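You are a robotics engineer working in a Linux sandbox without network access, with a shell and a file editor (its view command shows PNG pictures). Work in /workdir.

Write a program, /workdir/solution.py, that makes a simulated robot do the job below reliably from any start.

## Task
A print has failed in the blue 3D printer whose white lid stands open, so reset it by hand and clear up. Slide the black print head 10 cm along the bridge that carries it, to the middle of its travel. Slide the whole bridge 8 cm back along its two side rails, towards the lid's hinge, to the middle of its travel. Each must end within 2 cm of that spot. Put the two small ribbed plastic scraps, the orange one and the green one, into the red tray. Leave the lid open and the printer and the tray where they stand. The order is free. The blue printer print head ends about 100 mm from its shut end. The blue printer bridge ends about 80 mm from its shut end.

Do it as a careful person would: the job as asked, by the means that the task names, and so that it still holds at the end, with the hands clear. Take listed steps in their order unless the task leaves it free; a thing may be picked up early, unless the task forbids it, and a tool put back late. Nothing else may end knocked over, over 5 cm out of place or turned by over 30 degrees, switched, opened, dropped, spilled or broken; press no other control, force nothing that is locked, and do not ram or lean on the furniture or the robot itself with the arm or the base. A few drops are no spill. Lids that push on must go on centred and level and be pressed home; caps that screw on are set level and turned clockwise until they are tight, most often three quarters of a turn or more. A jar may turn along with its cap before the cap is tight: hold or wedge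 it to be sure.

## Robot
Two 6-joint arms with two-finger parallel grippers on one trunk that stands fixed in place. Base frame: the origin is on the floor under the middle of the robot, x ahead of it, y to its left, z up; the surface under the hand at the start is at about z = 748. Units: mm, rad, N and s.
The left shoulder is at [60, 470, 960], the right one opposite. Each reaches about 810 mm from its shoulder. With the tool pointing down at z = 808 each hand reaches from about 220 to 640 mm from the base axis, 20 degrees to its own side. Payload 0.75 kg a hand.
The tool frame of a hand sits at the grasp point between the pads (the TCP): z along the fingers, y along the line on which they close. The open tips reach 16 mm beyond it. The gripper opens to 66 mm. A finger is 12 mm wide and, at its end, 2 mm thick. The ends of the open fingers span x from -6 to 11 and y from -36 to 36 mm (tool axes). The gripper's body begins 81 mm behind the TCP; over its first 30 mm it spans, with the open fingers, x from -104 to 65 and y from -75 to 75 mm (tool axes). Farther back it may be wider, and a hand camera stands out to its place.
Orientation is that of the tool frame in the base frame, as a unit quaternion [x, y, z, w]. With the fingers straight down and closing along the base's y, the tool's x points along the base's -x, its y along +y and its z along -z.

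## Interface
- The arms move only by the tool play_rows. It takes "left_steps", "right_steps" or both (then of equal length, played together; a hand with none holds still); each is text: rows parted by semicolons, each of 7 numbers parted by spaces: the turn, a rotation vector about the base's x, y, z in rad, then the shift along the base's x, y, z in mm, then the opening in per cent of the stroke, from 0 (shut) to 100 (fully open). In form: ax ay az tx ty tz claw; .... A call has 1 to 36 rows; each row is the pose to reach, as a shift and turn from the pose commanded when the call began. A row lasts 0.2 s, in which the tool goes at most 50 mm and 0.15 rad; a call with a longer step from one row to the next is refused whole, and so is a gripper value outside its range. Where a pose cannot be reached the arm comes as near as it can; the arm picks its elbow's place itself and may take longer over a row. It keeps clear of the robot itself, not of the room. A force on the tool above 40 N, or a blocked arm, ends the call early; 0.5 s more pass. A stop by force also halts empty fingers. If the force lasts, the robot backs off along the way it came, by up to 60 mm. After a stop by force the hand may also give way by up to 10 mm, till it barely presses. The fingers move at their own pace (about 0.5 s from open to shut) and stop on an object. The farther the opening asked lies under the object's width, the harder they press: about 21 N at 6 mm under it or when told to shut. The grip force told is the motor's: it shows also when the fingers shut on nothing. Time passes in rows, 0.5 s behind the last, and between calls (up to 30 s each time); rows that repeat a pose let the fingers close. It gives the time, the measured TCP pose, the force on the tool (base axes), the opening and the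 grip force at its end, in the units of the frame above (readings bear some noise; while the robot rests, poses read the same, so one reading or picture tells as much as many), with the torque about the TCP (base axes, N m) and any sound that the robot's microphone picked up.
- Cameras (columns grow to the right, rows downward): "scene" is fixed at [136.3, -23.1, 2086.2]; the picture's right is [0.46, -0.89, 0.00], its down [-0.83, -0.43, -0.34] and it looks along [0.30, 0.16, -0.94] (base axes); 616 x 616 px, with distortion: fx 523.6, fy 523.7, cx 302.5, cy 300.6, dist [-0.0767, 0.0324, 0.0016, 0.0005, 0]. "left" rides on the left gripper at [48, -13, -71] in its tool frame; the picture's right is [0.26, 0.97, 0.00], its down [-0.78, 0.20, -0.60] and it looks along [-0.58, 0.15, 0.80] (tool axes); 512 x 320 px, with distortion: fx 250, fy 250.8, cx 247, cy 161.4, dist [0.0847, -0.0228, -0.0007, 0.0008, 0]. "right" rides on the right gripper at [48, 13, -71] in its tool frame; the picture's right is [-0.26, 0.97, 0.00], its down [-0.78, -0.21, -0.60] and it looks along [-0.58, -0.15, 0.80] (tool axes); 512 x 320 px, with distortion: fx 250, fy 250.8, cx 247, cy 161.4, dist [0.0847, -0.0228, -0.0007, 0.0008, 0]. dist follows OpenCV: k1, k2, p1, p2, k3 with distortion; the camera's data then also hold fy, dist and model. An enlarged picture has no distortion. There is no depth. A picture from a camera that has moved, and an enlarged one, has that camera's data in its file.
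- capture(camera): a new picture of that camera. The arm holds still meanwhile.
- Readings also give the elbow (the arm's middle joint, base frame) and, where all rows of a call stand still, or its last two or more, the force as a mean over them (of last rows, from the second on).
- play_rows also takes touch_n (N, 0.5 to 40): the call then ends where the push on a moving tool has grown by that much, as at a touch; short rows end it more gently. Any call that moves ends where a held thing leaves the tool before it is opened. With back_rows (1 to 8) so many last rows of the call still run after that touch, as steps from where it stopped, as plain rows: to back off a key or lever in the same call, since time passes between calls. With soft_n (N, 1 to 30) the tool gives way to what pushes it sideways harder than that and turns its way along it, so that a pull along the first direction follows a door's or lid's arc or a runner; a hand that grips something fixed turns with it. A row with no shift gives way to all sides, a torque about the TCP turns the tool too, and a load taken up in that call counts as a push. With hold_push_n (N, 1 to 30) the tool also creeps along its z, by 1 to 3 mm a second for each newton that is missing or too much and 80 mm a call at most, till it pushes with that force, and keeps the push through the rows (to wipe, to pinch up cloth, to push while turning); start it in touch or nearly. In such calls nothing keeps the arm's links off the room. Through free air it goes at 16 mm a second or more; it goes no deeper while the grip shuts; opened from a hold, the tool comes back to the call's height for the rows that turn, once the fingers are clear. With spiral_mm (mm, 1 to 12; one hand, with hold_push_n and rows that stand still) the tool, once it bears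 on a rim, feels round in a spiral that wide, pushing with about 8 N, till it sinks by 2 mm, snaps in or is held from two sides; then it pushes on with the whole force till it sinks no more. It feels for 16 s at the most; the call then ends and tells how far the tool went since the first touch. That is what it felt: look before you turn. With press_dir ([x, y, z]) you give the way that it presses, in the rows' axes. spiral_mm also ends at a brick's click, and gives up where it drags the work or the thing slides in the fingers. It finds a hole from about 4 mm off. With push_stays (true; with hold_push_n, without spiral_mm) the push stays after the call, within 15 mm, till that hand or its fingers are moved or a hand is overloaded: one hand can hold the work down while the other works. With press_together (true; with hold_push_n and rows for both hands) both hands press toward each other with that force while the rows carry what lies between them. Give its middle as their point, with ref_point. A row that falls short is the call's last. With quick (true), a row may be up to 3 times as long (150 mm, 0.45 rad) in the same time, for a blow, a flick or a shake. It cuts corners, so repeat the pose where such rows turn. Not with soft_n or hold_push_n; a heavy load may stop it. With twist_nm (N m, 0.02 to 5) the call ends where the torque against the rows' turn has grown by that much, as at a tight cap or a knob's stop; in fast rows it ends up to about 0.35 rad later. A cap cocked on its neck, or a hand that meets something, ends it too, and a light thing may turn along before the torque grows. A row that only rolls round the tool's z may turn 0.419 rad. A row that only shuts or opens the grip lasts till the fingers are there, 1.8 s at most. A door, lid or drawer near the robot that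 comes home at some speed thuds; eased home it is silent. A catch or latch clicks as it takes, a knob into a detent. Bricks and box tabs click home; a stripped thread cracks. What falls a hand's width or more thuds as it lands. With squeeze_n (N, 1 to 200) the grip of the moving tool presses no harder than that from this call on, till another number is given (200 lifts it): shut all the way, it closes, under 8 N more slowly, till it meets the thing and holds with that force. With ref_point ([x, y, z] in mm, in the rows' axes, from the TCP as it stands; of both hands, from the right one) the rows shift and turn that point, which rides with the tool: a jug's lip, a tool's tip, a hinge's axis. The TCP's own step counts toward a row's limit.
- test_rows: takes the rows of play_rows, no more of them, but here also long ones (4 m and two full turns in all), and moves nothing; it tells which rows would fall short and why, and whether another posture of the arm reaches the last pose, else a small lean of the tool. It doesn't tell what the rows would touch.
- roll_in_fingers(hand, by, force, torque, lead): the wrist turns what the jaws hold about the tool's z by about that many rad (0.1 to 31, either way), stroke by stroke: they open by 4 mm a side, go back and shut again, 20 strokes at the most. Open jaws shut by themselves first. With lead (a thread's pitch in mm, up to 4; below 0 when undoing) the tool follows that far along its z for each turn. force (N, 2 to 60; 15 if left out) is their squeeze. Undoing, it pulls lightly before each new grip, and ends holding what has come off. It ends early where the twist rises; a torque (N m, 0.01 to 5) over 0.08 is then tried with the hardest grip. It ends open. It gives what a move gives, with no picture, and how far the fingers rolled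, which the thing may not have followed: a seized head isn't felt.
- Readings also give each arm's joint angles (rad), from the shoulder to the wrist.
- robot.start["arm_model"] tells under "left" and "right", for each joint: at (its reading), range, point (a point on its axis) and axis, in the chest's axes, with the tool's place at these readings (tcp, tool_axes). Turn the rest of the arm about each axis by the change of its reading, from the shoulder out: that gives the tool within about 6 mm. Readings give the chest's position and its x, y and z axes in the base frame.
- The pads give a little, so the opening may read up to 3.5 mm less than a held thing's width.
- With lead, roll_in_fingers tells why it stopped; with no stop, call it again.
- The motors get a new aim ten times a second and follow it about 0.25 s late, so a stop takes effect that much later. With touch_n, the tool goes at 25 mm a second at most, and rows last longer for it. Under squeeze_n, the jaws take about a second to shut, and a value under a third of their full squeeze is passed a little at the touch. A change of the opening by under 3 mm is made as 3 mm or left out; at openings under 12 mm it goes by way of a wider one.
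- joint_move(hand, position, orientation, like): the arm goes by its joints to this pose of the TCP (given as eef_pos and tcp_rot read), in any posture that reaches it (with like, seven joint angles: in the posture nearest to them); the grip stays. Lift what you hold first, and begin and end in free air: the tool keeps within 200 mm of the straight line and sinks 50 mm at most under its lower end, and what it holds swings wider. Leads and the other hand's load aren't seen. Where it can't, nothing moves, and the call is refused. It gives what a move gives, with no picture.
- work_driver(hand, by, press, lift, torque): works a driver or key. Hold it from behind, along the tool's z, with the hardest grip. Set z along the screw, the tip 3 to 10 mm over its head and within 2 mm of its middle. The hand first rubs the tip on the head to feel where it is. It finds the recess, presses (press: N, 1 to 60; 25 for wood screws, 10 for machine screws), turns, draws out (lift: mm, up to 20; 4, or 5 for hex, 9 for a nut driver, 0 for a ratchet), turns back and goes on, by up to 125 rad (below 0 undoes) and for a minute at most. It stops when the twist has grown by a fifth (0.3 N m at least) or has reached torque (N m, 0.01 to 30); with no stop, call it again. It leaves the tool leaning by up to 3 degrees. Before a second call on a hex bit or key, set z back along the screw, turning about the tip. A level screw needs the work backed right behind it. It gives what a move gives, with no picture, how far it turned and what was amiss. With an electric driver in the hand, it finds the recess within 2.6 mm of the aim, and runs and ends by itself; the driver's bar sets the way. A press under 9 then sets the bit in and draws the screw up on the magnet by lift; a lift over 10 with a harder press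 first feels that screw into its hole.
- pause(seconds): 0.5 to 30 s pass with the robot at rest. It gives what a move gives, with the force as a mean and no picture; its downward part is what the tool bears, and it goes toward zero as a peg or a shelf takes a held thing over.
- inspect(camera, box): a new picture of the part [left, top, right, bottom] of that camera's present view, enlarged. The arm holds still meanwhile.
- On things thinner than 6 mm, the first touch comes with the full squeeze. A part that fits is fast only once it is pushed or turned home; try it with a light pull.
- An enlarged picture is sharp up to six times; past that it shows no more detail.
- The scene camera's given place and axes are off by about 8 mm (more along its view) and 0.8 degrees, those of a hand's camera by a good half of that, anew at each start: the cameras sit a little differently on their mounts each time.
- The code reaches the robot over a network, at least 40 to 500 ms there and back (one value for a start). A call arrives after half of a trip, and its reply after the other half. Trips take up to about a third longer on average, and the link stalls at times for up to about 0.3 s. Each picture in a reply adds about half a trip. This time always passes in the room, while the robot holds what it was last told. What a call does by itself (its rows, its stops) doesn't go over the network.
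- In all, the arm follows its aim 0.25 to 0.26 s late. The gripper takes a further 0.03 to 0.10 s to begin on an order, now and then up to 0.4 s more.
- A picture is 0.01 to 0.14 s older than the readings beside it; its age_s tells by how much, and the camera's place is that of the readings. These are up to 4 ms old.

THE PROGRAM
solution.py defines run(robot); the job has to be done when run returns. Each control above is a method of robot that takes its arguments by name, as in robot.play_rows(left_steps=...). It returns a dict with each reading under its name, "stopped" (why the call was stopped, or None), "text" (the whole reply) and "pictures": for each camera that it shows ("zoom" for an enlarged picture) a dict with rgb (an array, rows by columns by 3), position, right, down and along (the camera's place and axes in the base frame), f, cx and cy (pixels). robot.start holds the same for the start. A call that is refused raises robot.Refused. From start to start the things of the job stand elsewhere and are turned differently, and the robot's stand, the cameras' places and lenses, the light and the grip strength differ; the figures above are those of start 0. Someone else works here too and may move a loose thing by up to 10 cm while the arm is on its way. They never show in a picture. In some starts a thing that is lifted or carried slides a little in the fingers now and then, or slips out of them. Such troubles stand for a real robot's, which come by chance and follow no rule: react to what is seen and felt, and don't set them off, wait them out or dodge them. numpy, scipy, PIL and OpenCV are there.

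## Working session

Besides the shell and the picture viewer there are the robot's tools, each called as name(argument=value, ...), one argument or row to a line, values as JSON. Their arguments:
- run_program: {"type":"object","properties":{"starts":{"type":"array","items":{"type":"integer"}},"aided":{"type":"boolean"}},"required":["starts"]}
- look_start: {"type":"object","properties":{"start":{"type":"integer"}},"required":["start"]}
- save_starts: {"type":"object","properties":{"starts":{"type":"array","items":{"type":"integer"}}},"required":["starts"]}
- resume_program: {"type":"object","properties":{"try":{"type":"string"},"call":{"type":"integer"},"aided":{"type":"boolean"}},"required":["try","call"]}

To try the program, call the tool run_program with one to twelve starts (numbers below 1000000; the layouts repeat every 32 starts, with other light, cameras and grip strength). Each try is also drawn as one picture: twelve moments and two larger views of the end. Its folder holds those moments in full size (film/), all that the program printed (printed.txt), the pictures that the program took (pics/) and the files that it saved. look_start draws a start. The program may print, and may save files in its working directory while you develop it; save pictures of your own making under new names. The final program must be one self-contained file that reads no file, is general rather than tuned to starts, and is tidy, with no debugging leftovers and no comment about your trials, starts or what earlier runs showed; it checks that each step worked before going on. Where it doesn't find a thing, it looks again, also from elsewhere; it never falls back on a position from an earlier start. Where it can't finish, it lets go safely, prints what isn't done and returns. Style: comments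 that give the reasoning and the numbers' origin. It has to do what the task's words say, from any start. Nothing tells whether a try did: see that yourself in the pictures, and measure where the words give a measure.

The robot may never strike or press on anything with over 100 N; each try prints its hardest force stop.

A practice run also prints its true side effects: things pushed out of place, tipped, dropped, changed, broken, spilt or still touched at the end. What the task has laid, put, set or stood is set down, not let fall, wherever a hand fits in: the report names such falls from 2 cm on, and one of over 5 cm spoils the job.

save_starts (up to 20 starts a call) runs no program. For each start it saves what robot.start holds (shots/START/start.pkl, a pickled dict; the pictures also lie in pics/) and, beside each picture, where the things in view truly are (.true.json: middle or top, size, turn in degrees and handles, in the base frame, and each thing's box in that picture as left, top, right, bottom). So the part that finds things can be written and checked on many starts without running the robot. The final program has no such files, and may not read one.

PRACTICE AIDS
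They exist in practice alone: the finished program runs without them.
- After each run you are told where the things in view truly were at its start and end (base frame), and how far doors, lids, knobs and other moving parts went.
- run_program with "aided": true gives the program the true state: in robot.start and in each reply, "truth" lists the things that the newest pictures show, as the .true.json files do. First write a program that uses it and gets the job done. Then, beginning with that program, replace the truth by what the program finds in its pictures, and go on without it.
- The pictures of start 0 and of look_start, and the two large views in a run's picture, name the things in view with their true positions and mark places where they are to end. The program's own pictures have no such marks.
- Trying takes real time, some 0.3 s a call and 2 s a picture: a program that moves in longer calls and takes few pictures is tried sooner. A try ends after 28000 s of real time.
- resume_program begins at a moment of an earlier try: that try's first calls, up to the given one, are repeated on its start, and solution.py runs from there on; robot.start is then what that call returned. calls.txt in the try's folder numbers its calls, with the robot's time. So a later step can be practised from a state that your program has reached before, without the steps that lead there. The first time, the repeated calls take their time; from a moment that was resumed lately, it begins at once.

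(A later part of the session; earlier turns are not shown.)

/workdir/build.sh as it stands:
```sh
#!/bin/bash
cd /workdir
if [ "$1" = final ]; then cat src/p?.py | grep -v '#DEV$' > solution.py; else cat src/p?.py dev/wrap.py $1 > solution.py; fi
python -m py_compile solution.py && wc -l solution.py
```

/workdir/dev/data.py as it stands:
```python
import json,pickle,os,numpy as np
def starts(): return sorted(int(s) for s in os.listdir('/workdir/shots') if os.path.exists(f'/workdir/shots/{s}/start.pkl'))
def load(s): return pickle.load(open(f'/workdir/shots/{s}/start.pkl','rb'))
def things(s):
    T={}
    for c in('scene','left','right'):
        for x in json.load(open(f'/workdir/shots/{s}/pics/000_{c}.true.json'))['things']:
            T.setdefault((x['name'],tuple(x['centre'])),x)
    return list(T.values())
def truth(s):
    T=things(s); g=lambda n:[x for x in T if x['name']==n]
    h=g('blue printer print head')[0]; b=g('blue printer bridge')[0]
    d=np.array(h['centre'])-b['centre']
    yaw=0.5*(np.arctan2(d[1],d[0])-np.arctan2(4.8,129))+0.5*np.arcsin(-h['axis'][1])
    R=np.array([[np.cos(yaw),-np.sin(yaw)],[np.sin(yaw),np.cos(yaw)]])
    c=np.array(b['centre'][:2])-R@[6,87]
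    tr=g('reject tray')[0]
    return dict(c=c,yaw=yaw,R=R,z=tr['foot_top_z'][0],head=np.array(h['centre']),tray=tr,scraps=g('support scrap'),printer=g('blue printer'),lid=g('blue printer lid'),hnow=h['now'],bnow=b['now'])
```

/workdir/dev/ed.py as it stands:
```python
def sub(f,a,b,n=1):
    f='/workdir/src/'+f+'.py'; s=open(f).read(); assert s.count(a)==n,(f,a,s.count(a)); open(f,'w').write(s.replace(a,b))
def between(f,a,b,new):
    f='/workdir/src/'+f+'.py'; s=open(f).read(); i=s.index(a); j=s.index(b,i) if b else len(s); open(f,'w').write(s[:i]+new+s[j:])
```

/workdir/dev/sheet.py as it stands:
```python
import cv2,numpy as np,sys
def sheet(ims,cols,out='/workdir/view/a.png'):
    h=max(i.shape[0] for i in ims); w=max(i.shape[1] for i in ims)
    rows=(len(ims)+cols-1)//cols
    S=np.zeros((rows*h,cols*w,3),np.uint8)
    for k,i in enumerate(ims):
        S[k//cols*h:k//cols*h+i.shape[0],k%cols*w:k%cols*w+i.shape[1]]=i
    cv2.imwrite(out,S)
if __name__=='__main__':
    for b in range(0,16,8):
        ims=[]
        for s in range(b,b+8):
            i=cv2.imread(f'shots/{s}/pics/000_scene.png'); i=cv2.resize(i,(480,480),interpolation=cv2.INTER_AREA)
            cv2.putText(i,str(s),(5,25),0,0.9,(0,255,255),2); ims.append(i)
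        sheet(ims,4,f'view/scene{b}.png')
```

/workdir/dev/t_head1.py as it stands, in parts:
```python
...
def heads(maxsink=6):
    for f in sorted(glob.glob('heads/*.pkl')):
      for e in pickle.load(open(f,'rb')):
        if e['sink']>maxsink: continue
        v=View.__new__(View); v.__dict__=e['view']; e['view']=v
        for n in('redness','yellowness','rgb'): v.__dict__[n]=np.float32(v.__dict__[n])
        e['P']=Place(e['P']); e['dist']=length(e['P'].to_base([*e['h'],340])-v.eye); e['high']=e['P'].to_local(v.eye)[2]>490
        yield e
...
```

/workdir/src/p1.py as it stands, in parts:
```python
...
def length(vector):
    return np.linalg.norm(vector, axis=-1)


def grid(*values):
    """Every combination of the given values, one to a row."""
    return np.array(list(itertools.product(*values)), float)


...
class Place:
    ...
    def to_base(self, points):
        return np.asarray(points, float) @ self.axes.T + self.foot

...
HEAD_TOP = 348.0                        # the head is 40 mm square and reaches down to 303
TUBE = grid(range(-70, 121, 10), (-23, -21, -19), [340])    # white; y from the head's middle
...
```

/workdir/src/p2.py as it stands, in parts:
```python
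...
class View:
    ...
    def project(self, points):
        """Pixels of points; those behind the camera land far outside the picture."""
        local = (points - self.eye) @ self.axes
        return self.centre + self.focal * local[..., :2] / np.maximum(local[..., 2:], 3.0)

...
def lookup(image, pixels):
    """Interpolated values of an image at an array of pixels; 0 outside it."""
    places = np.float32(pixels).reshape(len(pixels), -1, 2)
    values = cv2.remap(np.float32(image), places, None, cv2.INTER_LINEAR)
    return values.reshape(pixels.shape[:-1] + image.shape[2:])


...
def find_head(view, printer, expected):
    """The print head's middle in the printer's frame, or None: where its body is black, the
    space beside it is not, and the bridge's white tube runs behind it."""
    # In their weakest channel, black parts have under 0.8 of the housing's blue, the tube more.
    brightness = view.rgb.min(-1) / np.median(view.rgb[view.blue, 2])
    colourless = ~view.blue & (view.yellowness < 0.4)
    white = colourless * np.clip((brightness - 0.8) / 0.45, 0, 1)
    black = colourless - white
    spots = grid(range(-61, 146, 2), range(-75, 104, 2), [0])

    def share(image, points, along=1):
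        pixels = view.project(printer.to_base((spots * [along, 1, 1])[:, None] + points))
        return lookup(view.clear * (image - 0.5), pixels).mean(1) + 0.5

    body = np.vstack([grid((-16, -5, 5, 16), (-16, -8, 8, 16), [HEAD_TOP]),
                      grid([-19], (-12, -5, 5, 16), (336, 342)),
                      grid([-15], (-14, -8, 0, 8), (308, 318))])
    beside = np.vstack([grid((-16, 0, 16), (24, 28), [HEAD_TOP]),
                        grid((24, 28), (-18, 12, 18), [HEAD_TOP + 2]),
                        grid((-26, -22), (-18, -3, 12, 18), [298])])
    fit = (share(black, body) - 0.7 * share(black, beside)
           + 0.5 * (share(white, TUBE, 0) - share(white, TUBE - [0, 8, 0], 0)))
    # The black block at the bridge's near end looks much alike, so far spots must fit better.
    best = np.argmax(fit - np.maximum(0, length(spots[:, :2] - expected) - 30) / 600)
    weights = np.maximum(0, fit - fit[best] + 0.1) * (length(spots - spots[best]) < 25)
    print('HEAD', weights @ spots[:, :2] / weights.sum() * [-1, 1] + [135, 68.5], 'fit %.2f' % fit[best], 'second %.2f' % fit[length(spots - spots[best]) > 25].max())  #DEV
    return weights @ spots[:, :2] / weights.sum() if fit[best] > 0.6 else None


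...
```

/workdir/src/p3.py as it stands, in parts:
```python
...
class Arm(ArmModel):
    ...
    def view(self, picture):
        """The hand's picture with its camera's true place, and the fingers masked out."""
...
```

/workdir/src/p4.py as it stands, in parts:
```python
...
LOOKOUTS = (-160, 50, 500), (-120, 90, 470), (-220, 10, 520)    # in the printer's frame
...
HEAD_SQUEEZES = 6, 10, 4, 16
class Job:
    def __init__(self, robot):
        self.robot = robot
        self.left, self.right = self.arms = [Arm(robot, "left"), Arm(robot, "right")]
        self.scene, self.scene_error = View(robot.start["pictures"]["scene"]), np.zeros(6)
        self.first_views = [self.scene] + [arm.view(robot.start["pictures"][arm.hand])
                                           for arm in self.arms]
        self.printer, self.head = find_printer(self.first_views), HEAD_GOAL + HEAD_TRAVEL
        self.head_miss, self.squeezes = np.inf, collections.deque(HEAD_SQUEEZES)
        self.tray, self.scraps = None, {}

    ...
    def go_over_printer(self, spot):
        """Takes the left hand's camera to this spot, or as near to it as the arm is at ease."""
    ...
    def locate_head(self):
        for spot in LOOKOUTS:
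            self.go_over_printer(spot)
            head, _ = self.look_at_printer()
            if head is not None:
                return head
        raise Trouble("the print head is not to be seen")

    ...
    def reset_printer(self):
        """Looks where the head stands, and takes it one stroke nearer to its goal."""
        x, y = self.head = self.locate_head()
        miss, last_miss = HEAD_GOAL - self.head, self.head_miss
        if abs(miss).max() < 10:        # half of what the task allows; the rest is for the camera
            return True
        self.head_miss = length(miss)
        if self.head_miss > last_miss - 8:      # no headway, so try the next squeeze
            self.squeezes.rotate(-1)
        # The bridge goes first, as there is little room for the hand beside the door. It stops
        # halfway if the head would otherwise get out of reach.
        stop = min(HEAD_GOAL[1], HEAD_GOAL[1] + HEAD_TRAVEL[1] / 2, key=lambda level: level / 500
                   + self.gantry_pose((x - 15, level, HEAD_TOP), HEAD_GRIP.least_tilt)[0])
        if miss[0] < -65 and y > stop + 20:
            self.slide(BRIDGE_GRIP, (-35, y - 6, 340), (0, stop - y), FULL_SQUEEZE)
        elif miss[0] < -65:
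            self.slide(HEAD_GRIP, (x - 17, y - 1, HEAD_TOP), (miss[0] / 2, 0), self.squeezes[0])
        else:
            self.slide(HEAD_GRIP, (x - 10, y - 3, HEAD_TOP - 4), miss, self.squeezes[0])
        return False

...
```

```bash
cd /workdir && ls dev runs && cat dev/wrap.py dev/logs.py dev/t_head0.py dev/t_head1.py dev/t_head2.py dev/t_head4.py dev/ed.py brief.sh show.sh; ls dev/heads | head -50
```

```text
dev:
colstats.py
data.py
e1.py
e2.py
e2_0.pkl
e3.py
e4.py
ed.py
heads
heads.pkl
k0.py
lib.py
logs.py
mounts.pkl
only_printer.py
rect.py
sheet.py
t_bias.py
t_dims.py
t_finger.py
t_finger2.py
t_head0.py
t_head1.py
t_head2.py
t_head3.py
t_head4.py
t_lag.py
t_plan.py
t_reach.py
t_reach2.py
t_rect.py
t_scene.py
t_show.py
wrap.py
x1.py

runs:
003_start11
003_start6
006_start25
007_start0
008_start11
008_start7
009_start7
010_start0
010_start4
011_start1
011_start10
011_start11
011_start15
011_start21
011_start30
011_start4
011_start6
012_start21
013_start10
013_start15
013_start5
013_start6
014_start15
014_start29
014_start4
014_start6
015_start29
015_start31
015_start6
015_start8


# ---- dev recorder (never part of the final file)
import pickle as _pk, time as _tm, traceback as _tb
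np.set_printoptions(precision=1, suppress=True, linewidth=200)
_LOG = []; _TRUTH = {}
_run = run
class _Spy:
    def __init__(s, r): s.r = r; s.start = r.start; s.Refused = r.Refused; s.last = r.start; s.n = 0; s.np = 0; s.note(r.start)
    def note(s, rep):
        for x in rep.get('truth') or []:
            if 'now' in x: _TRUTH[x['name']] = x['now']
    def play_rows(s, **k):
        s.n += 1; s.last = rep = s.r.play_rows(**k); return rep
    def _pic(s, rep, name, cam):
        s.n += 1; s.note(rep)
        _LOG.append(dict(cam=cam, pic=rep['pictures'][name], truth=rep.get('truth'), read={k: v for k, v in s.last.items() if k not in ('pictures', 'truth')}, by=[f.name for f in _tb.extract_stack()[-7:-2]]))
        print(f'  #{s.n} pic{len(_LOG)-1} {cam}', [(k[13:], v) for k, v in _TRUTH.items() if k[13:16] in ('pri', 'bri', 'lif')] if cam == 'left' else '')
        return rep
    def capture(s, camera): return s._pic(s.r.capture(camera=camera), camera, camera)
    def inspect(s, camera, box): return s._pic(s.r.inspect(camera=camera, box=box), 'zoom', camera)
_follow = Arm.follow
def _f(self, postures, pace, free=True):
    try: _follow(self, postures, pace, free)
    finally:
        p = self.forward(postures[-1])[2]; r = self.robot.last
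        print(f'  #{self.robot.n} {self.hand[0]} {_tb.extract_stack()[-3].name[:9]:9s} to', p.round(0), 'err', self.position - p, 'way', ''.join('+' if c > 0 else '-' for c in postures[-1] - postures[-2]),
              'lead', np.int32(1000 * (self.aim - self.posture)), 'F', np.int32(r[self.hand + '_force']), 'w', self.width, 'bend %.2f' % (self.posture[2] - KINK))
Arm.follow = _f
def run(robot):
    spy = _Spy(robot); t = _tm.process_time()
    try: _run(spy)
    except Exception: print(_tb.format_exc())
    print('calls', spy.n, 'pics', len(_LOG), 't', spy.last['t'], 'cpu %.0f' % (_tm.process_time() - t))
    _pk.dump((robot.start, _LOG), open('log.pkl', 'wb'))
    print(' ' * 3000)
from lib import *
def getlog(d):
    st,L=pickle.load(open(f'/workdir/runs/{d}/log.pkl','rb')); return st,L
def raw(e): return np.uint8(e['pic']['rgb'][...,::-1]).copy()
if __name__=='__main__':
    ims=[]
    for a in sys.argv[1:]:
        d,ks=a.split(':'); st,L=getlog(d)
        for k in ks.split(','):
            im=raw(L[int(k)])
            if im.shape[0]>320: im=cv2.resize(im,(320,320),interpolation=cv2.INTER_AREA)
            ims.append(label(im,f'{d[4:]} {k}'))
    sheet(ims,3)
class Rb: pass
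def replay(d):
    """views of a run as the program would have built them"""
    st,L=getlog(d); r=Rb(); r.start=st; A={h:Arm(r,h) for h in('left','right')}
    V0={h:A[h].view(st['pictures'][h]) for h in A}
    for e in L:
        if e['cam']=='scene': e['view']=View(e['pic'])
        else:
            a=A[e['cam']]; a.read(e['read']); e['view']=a.view(e['pic']); e['p'],e['R'],e['w'],e['mount']=a.position,a.axes,a.width,a.mount
    return st,V0,L
def tplace(d):
    s=int(d.split('start')[1])
    t=truth(s); return Place([*t['c'],t['z'],t['yaw']])
from logs import *
import os
os.makedirs('heads',exist_ok=True)
for d in sorted(os.listdir('/workdir/runs')):
    if not os.path.exists(f'/workdir/runs/{d}/log.pkl') or int(d[:3])<10 or os.path.exists(f'heads/{d}.pkl'): continue
    st,V0,L=replay(d); P=tplace(d); P.covariance=np.diag(np.square([4,4,1.5,.015]))
    now={}; out=[]
    for k,e in enumerate(L):
        for x in e['truth'] or []:
            if 'now' in x: now[x['name']]=x['now']
        if e['cam']!='left' or not {'look_at_printer','look_into_printer'}&set(e['by']) or not now: continue
        fit=fit_printer(e['view'],P)
        if fit is None: print(d,k,'nofit'); continue
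        v=fit[1]; h=np.array([135-now.get('blue printer print head',0),now.get('blue printer bridge',160)-68.5])
        out.append(dict(d=d,k=k,view=v.__dict__,P=fit[0].pose,h=h,sink=now.get('blue printer lift frame',0)))
        for n in('redness','yellowness','rgb'): v.__dict__[n]=np.float16(v.__dict__[n])
    pickle.dump(out,open(f'heads/{d}.pkl','wb'))
from lib import *
def heads(maxsink=6):
    for f in sorted(glob.glob('heads/*.pkl')):
      for e in pickle.load(open(f,'rb')):
        if e['sink']>maxsink: continue
        v=View.__new__(View); v.__dict__=e['view']; e['view']=v
        for n in('redness','yellowness','rgb'): v.__dict__[n]=np.float32(v.__dict__[n])
        e['P']=Place(e['P']); e['dist']=length(e['P'].to_base([*e['h'],340])-v.eye); e['high']=e['P'].to_local(v.eye)[2]>490
        yield e
if __name__=='__main__':
  seen=set()
  for e in heads():
    v,P,h=e['view'],e['P'],e['h']; s=e['d'][4:]
    if not e['high'] or e['k']==0 or (s,h[0]<100) in seen: continue
    seen.add((s,h[0]<100))
    ref=np.median(v.rgb[v.blue,2]); R=v.rgb[...,0]/ref; D=cv2.dilate(R,np.ones((3,3)))
    g=lambda im,pts:lookup(im,v.project(P.to_base(pts)))
    top=grid((-12,-4,4,14),(-8,8,14),[348])+[*h,0]; low=grid([-15],(-14,-8,0,8),(308,318))+[*h,0]; face=grid([-19],(-12,-5,5,16),(336,342))+[*h,0]
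    tube=grid(range(-70,100,10),[-21],[340])+[0,h[1],0]; gr=grid([206],range(-30,31,5),range(180,230,5))
    p=lambda a:'%3d %3d %3d |'%tuple(100*np.percentile(a,[10,50,90]))
    print('%-8s %3.0f ref %3.0f'%(s,h[0],ref),'top',p(g(R,top)),'face',p(g(R,face)),'low',p(g(R,low)),'tube',p(g(R,tube)),'grille',p(g(R,gr)),'dil',p(g(D,gr)))
from t_head1 import *
def find_head(view, printer, dbg=None):
    brightness = view.rgb.min(-1) / np.median(view.rgb[view.blue, 2])
    plain = ~view.blue & (view.yellowness < 0.4)
    black, white = plain * np.clip(3 - 2.5 * brightness, 0, 1), plain * np.clip(2*brightness - 1.6, 0, 1)
    spots = grid(range(-75, 146, 2), range(-75, 104, 2), [0])
    def share(image, points, follows=(1, 1, 1)):
        pixels = view.project(printer.to_base((spots * follows)[:, None] + points))
        return lookup(np.where(view.clear, image - 0.5, 0), pixels).mean(1) + 0.5
    body = np.vstack([grid((-16, -5, 5, 16), (-16, -8, 8, 16), [HEAD_TOP]), grid([-19],(-12,-5,5,16),(342,336)), grid([-15], (-14,-8,0,8), (308,318))])
    around = np.vstack([grid((-16, 0, 16), (24, 28), (HEAD_TOP,)), grid((24, 28), (-18, 12, 18), [HEAD_TOP + 2]),grid((-22,-26),(-18,-3,12,18),[298])])
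    tube = grid(range(-70, 121, 10), (-23, -21, -19), [340])
    A=share(black, body); B=share(black, around)
    T=share(white, tube, (0, 1, 0)) - share(white, tube - [0, 8, 0], (0, 1, 0))
    score = A - 0.7 * B + 0.5 * T
    i = np.argmax(score)
    far=length(spots-spots[i])>25
    w=np.maximum(0,score-score[i]+0.1)*~far
    return w@spots[:, :2]/w.sum(), (A[i],B[i],T[i],score[i],score[far].max())
R={}
for e in heads():
    v,P,h=e['view'],e['P'],e['h']; c=P.to_base([*h,348]); d=c-v.eye
    f,s=find_head(v,P)
    R.setdefault(min(e['k'],9),[]).append([*(f-h),*s])
for k,r in sorted(R.items()):
    r=np.array(r); print(k,len(r),'mean',r[:,:2].mean(0),'sd',r[:,:2].std(0),'max',abs(r[:,:2]).max(0),'score min %.2f  second max %.2f'%(r[:,5].min(),r[:,6].max()))
print(np.array(R[9]))
from t_head1 import *
import io,contextlib
ims=[]
for e in heads():
    v,P,h=e['view'],e['P'],e['h']
    c=P.to_base([*h,335]); d=length(c-v.eye)
    if d>170: continue
    with contextlib.redirect_stdout(io.StringIO()) as o: f=find_head(v,P,h)
    im=np.uint8(255*(img(v)/255)**.7)[:200,90:400]; im=cv2.resize(im,None,fx=1.5,fy=1.5)
    if f is not None:
        q=(v.project(P.to_base(np.array([[-20,-20,348],[20,-20,348],[20,20,348],[-20,20,348]])+[*f,0]))-[90,0]+.5)*1.5-.5
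        cv2.polylines(im,[np.int32(q)],True,(0,255,255),1)
        for q in (v.project(P.to_base(TUBE+[0,f[1],0]))-[90,0]+.5)*1.5-.5: cv2.circle(im,(int(q[0]),int(q[1])),1,(0,0,255),-1)
    ims.append(label(im,f"{e['d'][1:3]}_{e['d'][9:]} {o.getvalue()[8:13]} {f-h if f is not None else ''}"))
sheet(ims,4)
def sub(f,a,b,n=1):
    f='/workdir/src/'+f+'.py'; s=open(f).read(); assert s.count(a)==n,(f,a,s.count(a)); open(f,'w').write(s.replace(a,b))
def between(f,a,b,new):
    f='/workdir/src/'+f+'.py'; s=open(f).read(); i=s.index(a); j=s.index(b,i) if b else len(s); open(f,'w').write(s[:i]+new+s[j:])
#!/bin/bash
/workdir/show.sh $1 110 | grep -E "${2:-HEAD|Setback|Not done|width|no fit|Trace|Error}" | sed 's/stopped in row [0-9]* //; s/; the commanded.*//; s/the force on the tool passed its limit at/FORCE/; s/second/\//' | tr '\n' ';'; echo
#!/bin/bash
sed "s/  */ /g; s/('print head', //; s/('bridge', //; s/('lift frame', //; s/, ('print button', -0.0)//; s/\[ /[/g; s/\. /  /g; s/\.\]/]/g; s/  */ /g; s/(the readings.*//" /workdir/runs/$1/printed.txt | cut -c1-${2:-150}
010_start0.pkl
010_start4.pkl
011_start1.pkl
011_start10.pkl
011_start11.pkl
011_start15.pkl
011_start21.pkl
011_start30.pkl
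011_start4.pkl
011_start6.pkl
013_start10.pkl
013_start15.pkl
013_start5.pkl
013_start6.pkl
014_start15.pkl
014_start29.pkl
014_start4.pkl
014_start6.pkl
015_start29.pkl
015_start31.pkl
015_start6.pkl
015_start8.pkl
```

```bash
cd /workdir/dev && cat lib.py && python logs.py 015_start31:1,2,3,4 015_start29:2,3 && ../show.sh 015_start31 140 | grep -E "HEAD|Setback|pic|width" | head -50
```

```text
import sys,time,glob; sys.path.insert(0,'/workdir/dev')
from data import *
from sheet import sheet
exec(''.join(open(f).read() for f in sorted(glob.glob('/workdir/src/p?.py'))))
np.set_printoptions(precision=1,suppress=True,linewidth=200)
wrapd=lambda a,p=180:(a+p/2)%p-p/2
def img(v): return np.uint8(v.rgb[...,::-1]).copy()
def dots(im,v,pts,col=(0,255,255),r=1):
    for u in v.project(pts):
        if np.abs(u).max()<5000: cv2.circle(im,(int(round(u[0])),int(round(u[1]))),r,col,-1)
    return im
def draw(im,v,prism,place,col=(0,255,255)):
    return dots(im,v,place.to_base(prism.outline(place.to_local(v.eye),10)[0]),col)
def label(im,t): cv2.putText(im,str(t),(5,im.shape[0]-8),0,.6,(0,255,255),1); return im
def tpose(d,h): return np.array(d[h+'_eef_pos']),Rotation.from_quat(d[h+'_tcp_rot']).as_matrix()
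def hview(pic,p,R,width=66,mount=np.zeros(3),grow=14):
    v=View(pic,p,R@mount)
    for side in(-1,1): v.clear=v.clear&~v.cover(p+(FINGER+[0,width/2,0])*[1,side,1]@R.T,grow)
    return v
 #2 pic0 left [0.0), 160.0), 0.4)]
HEAD [-5.8 158.6] fit 1.04 second 0.88
 #4 pic1 left [0.0), 160.0), 0.4)]
HEAD [-4.7 159.7] fit 1.07 second 0.95
 #17 pic2 left [0.0), 160.0), 0.6)]
HEAD [-2.1 161.2] fit 1.06 second 0.94
 #19 pic3 left [0.0), 160.0), 0.6)]
HEAD [-4.8 161.7] fit 1.04 second 0.77
width 32.0
 #30 pic4 left [0.0), 68.2), 0.8)]
HEAD [60.8 99.5] fit 0.98 second 0.91
 #33 pic5 left [0.0), 68.2), 0.8)]
HEAD [-3.1 78.7] fit 0.85 second 0.73
Setback: the bridge is not under the hand
 #36 pic6 left [0.0), 68.2), 0.8)]
HEAD [62.6 99.7] fit 0.93 second 0.93
 #38 pic7 left [0.0), 68.2), 0.8)]
HEAD [0.7 85.5] fit 0.80 second 0.62
width 35.6
 #47 pic8 left [0.0), 60.5), 1.1)]
HEAD [60.3 92.1] fit 1.03 second 0.91
 #49 pic9 left [0.0), 60.5), 1.1)]
HEAD [0.2 75.3] fit 0.92 second 0.59
width 36.4
 #60 pic10 left [0.0), 52.1), 1.4)]
HEAD [60 85.3] fit 0.96 second 0.87
 #62 pic11 left [0.0), 52.1), 1.4)]
HEAD [-1.5 65.4] fit 0.79 second 0.57
width 36.0
 #72 pic12 left [0.0), 54.2), 1.7)]
HEAD [60.2 86.8] fit 1.03 second 0.88
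 #75 pic13 left [0.0), 54.2), 1.7)]
HEAD [-1.2 66.7] fit 0.90 second 0.62
Setback: the bridge is not under the hand
 #78 pic14 left [0.0), 54.2), 1.7)]
HEAD [61 86.8] fit 1.00 second 0.89
 #80 pic15 left [0.0), 54.2), 1.7)]
HEAD [-1.5 65.9] fit 0.80 second 0.56
Setback: the bridge is not under the hand
 #83 pic16 left [0.0), 54.2), 1.7)]
HEAD [60.6 87.2] fit 1.01 second 0.90
 #85 pic17 left [0.0), 54.2), 1.7)]
HEAD [2.2 65.4] fit 0.94 second 0.66
Setback: the bridge is not under the hand
 #88 pic18 left [0.0), 54.2), 1.7)]
HEAD [59.9 87.1] fit 0.97 second 0.88
 #90 pic19 left [0.0), 54.2), 1.7)]
HEAD [1 66.1] fit 0.91 second 0.58
Setback: the bridge is not under the hand
 #93 pic20 left [0.0), 54.2), 1.7)]
```

View /workdir/view/a.png

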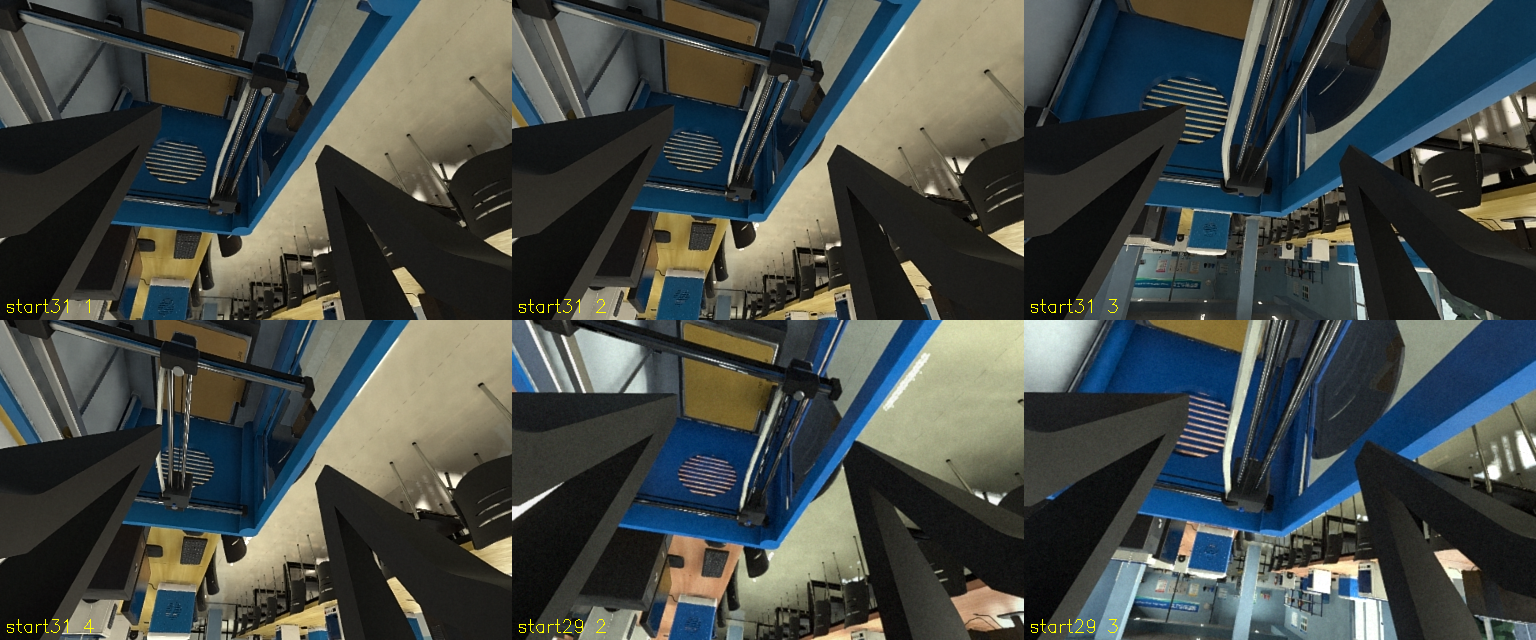

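```bash
cd /workdir/dev && cat > t_head5.py <<'EOF'
from t_head1 import *
import sys
spots = grid(range(-61, 146, 2), range(-75, 104, 2), [0])
def fh(view, printer, expected, o):
    red = view.rgb[..., 0] / np.median(view.rgb[view.blue, 2])
    colourless = ~view.blue & (view.yellowness < 0.4)
    if o['old']:
        brightness = view.rgb.min(-1) / np.median(view.rgb[view.blue, 2])
        white = colourless * np.clip((brightness - 0.8) / 0.45, 0, 1); black = colourless - white
    else:
        D=cv2.dilate(red,np.ones((o['k'],o['k']))) if o['k']>1 else red
        if o['close']: D=cv2.erode(D,np.ones((o['k'],o['k'])))
        black = colourless*np.clip((o['b']-D)/o['bw']+0.5,0,1)
        white = colourless*np.clip((red-o['w'])/0.45+0.5,0,1)
    def share(image, points, along=1):
        pixels = view.project(printer.to_base((spots * [along, 1, 1])[:, None] + points))
        return lookup(view.clear * (image - 0.5), pixels).mean(1) + 0.5
    body = np.vstack([grid((-16, -5, 5, 16), (-16, -8, 8, 16), [HEAD_TOP]),
                      grid([-19], (-12, -5, 5, 16), (336, 342)),
                      grid([-15], (-14, -8, 0, 8), (308, 318))])
    beside = np.vstack([grid((-16, 0, 16), (24, 28), [HEAD_TOP]),
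                        grid((24, 28), (-18, 12, 18), [HEAD_TOP + 2]),
                        grid((-26, -22), (-18, -3, 12, 18), [298])])
    fit = (share(black, body) - 0.7 * share(black, beside)
           + 0.5 * (share(white, TUBE, 0) - share(white, TUBE - [0, 8, 0], 0)))
    return fit
E=list(heads())
print(len(E))
base=dict(old=0,k=3,close=0,b=0.8,bw=0.3,w=1.05)
for ch in [dict(old=1),{},dict(b=0.72),dict(b=0.9),dict(k=5,close=1),dict(k=5,close=1,b=0.72),dict(k=1,b=0.72),dict(k=7,close=1)]:
    o={**base,**ch}; R=[]
    for e in E:
        fit=fh(e['view'],e['P'],e['h'],o); near=length(spots[:,:2]-e['h'])<22
        b=np.argmax(np.where(near,fit,-9)); w=np.maximum(0,fit-fit[b]+0.1)*(length(spots-spots[b])<25)
        far=length(spots-spots[b])>30
        R.append([e['high'],*(w@spots[:,:2]/w.sum()-e['h']),fit[b],fit[b]-fit[far].max()])
    R=np.array(R)
    for hi in (1,0):
        r=R[R[:,0]==hi]; print(ch,'high' if hi else 'low ',len(r),'mean',r[:,1:3].mean(0),'sd',r[:,1:3].std(0),'max',abs(r[:,1:3]).max(0),'fit min %.2f p10 %.2f'%(r[:,3].min(),np.percentile(r[:,3],10)),'margin',np.int32(100*np.percentile(r[:,4],[0,5,15,50])))
EOF
time python t_head5.py
```

```text
154
{'old': 1} high 84 mean [2.3 0.1] sd [3.1 1.2] max [10.9  4.2] fit min 0.86 p10 0.91 margin [-13 -11   5  15]
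{'old': 1} low  70 mean [1.5 2.8] sd [3.7 4.1] max [11.8 12.7] fit min 0.71 p10 0.76 margin [ 7 14 19 28]
{} high 84 mean [2.8 0.2] sd [3.  1.2] max [8.2 4.4] fit min 0.91 p10 0.94 margin [11 14 18 27]
{} low  70 mean [-1.2  2.2] sd [5.1 3.6] max [25.1  9.8] fit min 0.55 p10 0.69 margin [-9  7 16 28]
{'b': 0.72} high 84 mean [2.2 0.2] sd [3.4 1.2] max [12.2  4.3] fit min 0.80 p10 0.84 margin [ 6 12 18 26]
{'b': 0.72} low  70 mean [-2.9  2. ] sd [5.4 3.6] max [27.9  9.6] fit min 0.52 p10 0.65 margin [-14   5  12  22]
{'b': 0.9} high 84 mean [2.9 0.2] sd [3.2 1.2] max [8.8 4.4] fit min 0.92 p10 0.98 margin [ 9 13 17 26]
{'b': 0.9} low  70 mean [0.  2.5] sd [5.2 3.8] max [24.2 11.2] fit min 0.60 p10 0.74 margin [-1 13 23 32]
{'k': 5, 'close': 1} high 84 mean [2.2 0.2] sd [2.8 1.4] max [8.1 4.8] fit min 0.91 p10 0.99 margin [ 7 13 16 24]
{'k': 5, 'close': 1} low  70 mean [-0.6  2.3] sd [5.3 3.5] max [25.8  9.8] fit min 0.59 p10 0.71 margin [-7  8 17 26]
{'k': 5, 'close': 1, 'b': 0.72} high 84 mean [2.  0.2] sd [3.4 1.4] max [13.6  4.7] fit min 0.87 p10 0.92 margin [ 3  9 15 22]
{'k': 5, 'close': 1, 'b': 0.72} low  70 mean [-2.   2.1] sd [5.4 3.5] max [27.1  9.6] fit min 0.57 p10 0.67 margin [-11   7  13  21]
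{'k': 1, 'b': 0.72} high 84 mean [2.1 0.1] sd [4.2 1.4] max [17.6  4.8] fit min 0.87 p10 0.92 margin [-10   0   5  19]
{'k': 1, 'b': 0.72} low  70 mean [-2.   2.1] sd [5.4 3.5] max [23.3  9.5] fit min 0.57 p10 0.68 margin [-8  3 11 21]
{'k': 7, 'close': 1} high 84 mean [2.5 0.2] sd [2.8 1.3] max [8.5 4.8] fit min 0.91 p10 0.99 margin [ 6 15 16 24]
{'k': 7, 'close': 1} low  70 mean [-0.4  2.3] sd [5.1 3.6] max [26.7  9.7] fit min 0.59 p10 0.71 margin [-4 11 19 27]
real	2m13.525s
user	1m51.739s
sys	0m20.172s
```

```bash
cd /workdir/dev && sed -i "s/^for ch in .*/for ch in [dict(b=1.0,bw=0.45),dict(b=0.95,bw=0.5),dict(b=0.95,bw=0.7)]:/" t_head5.py && time python t_head5.py
```

```text
154
{'b': 1.0, 'bw': 0.45} high 84 mean [2.8 0.1] sd [3.4 1.2] max [10.7  4.2] fit min 0.92 p10 0.99 margin [ 9 12 16 24]
{'b': 1.0, 'bw': 0.45} low  70 mean [1.1 2.7] sd [4.3 4.1] max [19.5 13.2] fit min 0.66 p10 0.76 margin [ 7 21 24 33]
{'b': 0.95, 'bw': 0.5} high 84 mean [2.8 0.2] sd [3.3 1.2] max [9.3 4.3] fit min 0.93 p10 0.98 margin [10 14 18 25]
{'b': 0.95, 'bw': 0.5} low  70 mean [0.7 2.5] sd [4.5 3.9] max [22.1 12.3] fit min 0.63 p10 0.74 margin [ 2 16 23 31]
{'b': 0.95, 'bw': 0.7} high 84 mean [2.7 0.1] sd [3.3 1.2] max [9.2 4.2] fit min 0.93 p10 0.95 margin [ 8 12 18 25]
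{'b': 0.95, 'bw': 0.7} low  70 mean [0.6 2.5] sd [4.2 3.9] max [20.  11.7] fit min 0.63 p10 0.72 margin [ 1 18 22 28]
real	0m51.223s
user	0m42.121s
sys	0m8.474s
```

```bash
cd /workdir/dev && python - <<'EOF'
from ed import *
between('p2','    # In their weakest channel','    spots = grid(range(-61', '''    # Black parts have less red than 0.8 of the housing's blue, the tube has more. Widening the
    # bright parts keeps the striped grille behind the head from counting as black.
    bright = np.clip((view.rgb[..., 0] / np.median(view.rgb[view.blue, 2]) - 0.8) / 0.45, 0, 1)
    colourless = ~view.blue & (view.yellowness < 0.4)
    white, black = colourless * bright, colourless * (1 - cv2.dilate(bright, np.ones((3, 3))))
''')
sub('p4','''        self.head_miss, self.squeezes = np.inf, collections.deque(HEAD_SQUEEZES)
''','''        self.head_miss = np.inf
        self.squeezes, self.lookouts = collections.deque(HEAD_SQUEEZES), collections.deque(LOOKOUTS)
''')
sub('p4','''        for spot in LOOKOUTS:
            self.go_over_printer(spot)
            head, _''','''        for spot in self.lookouts:
            self.go_over_printer(spot)
            head, _''')
sub('p4','''      # no headway, so try the next squeeze
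            self.squeezes.rotate(-1)
''','''      # no headway, so grip and look in another way
            self.squeezes.rotate(-1)
            self.lookouts.rotate(-1)
''')
EOF
cd .. && ./build.sh
```

```text
1282 solution.py
```

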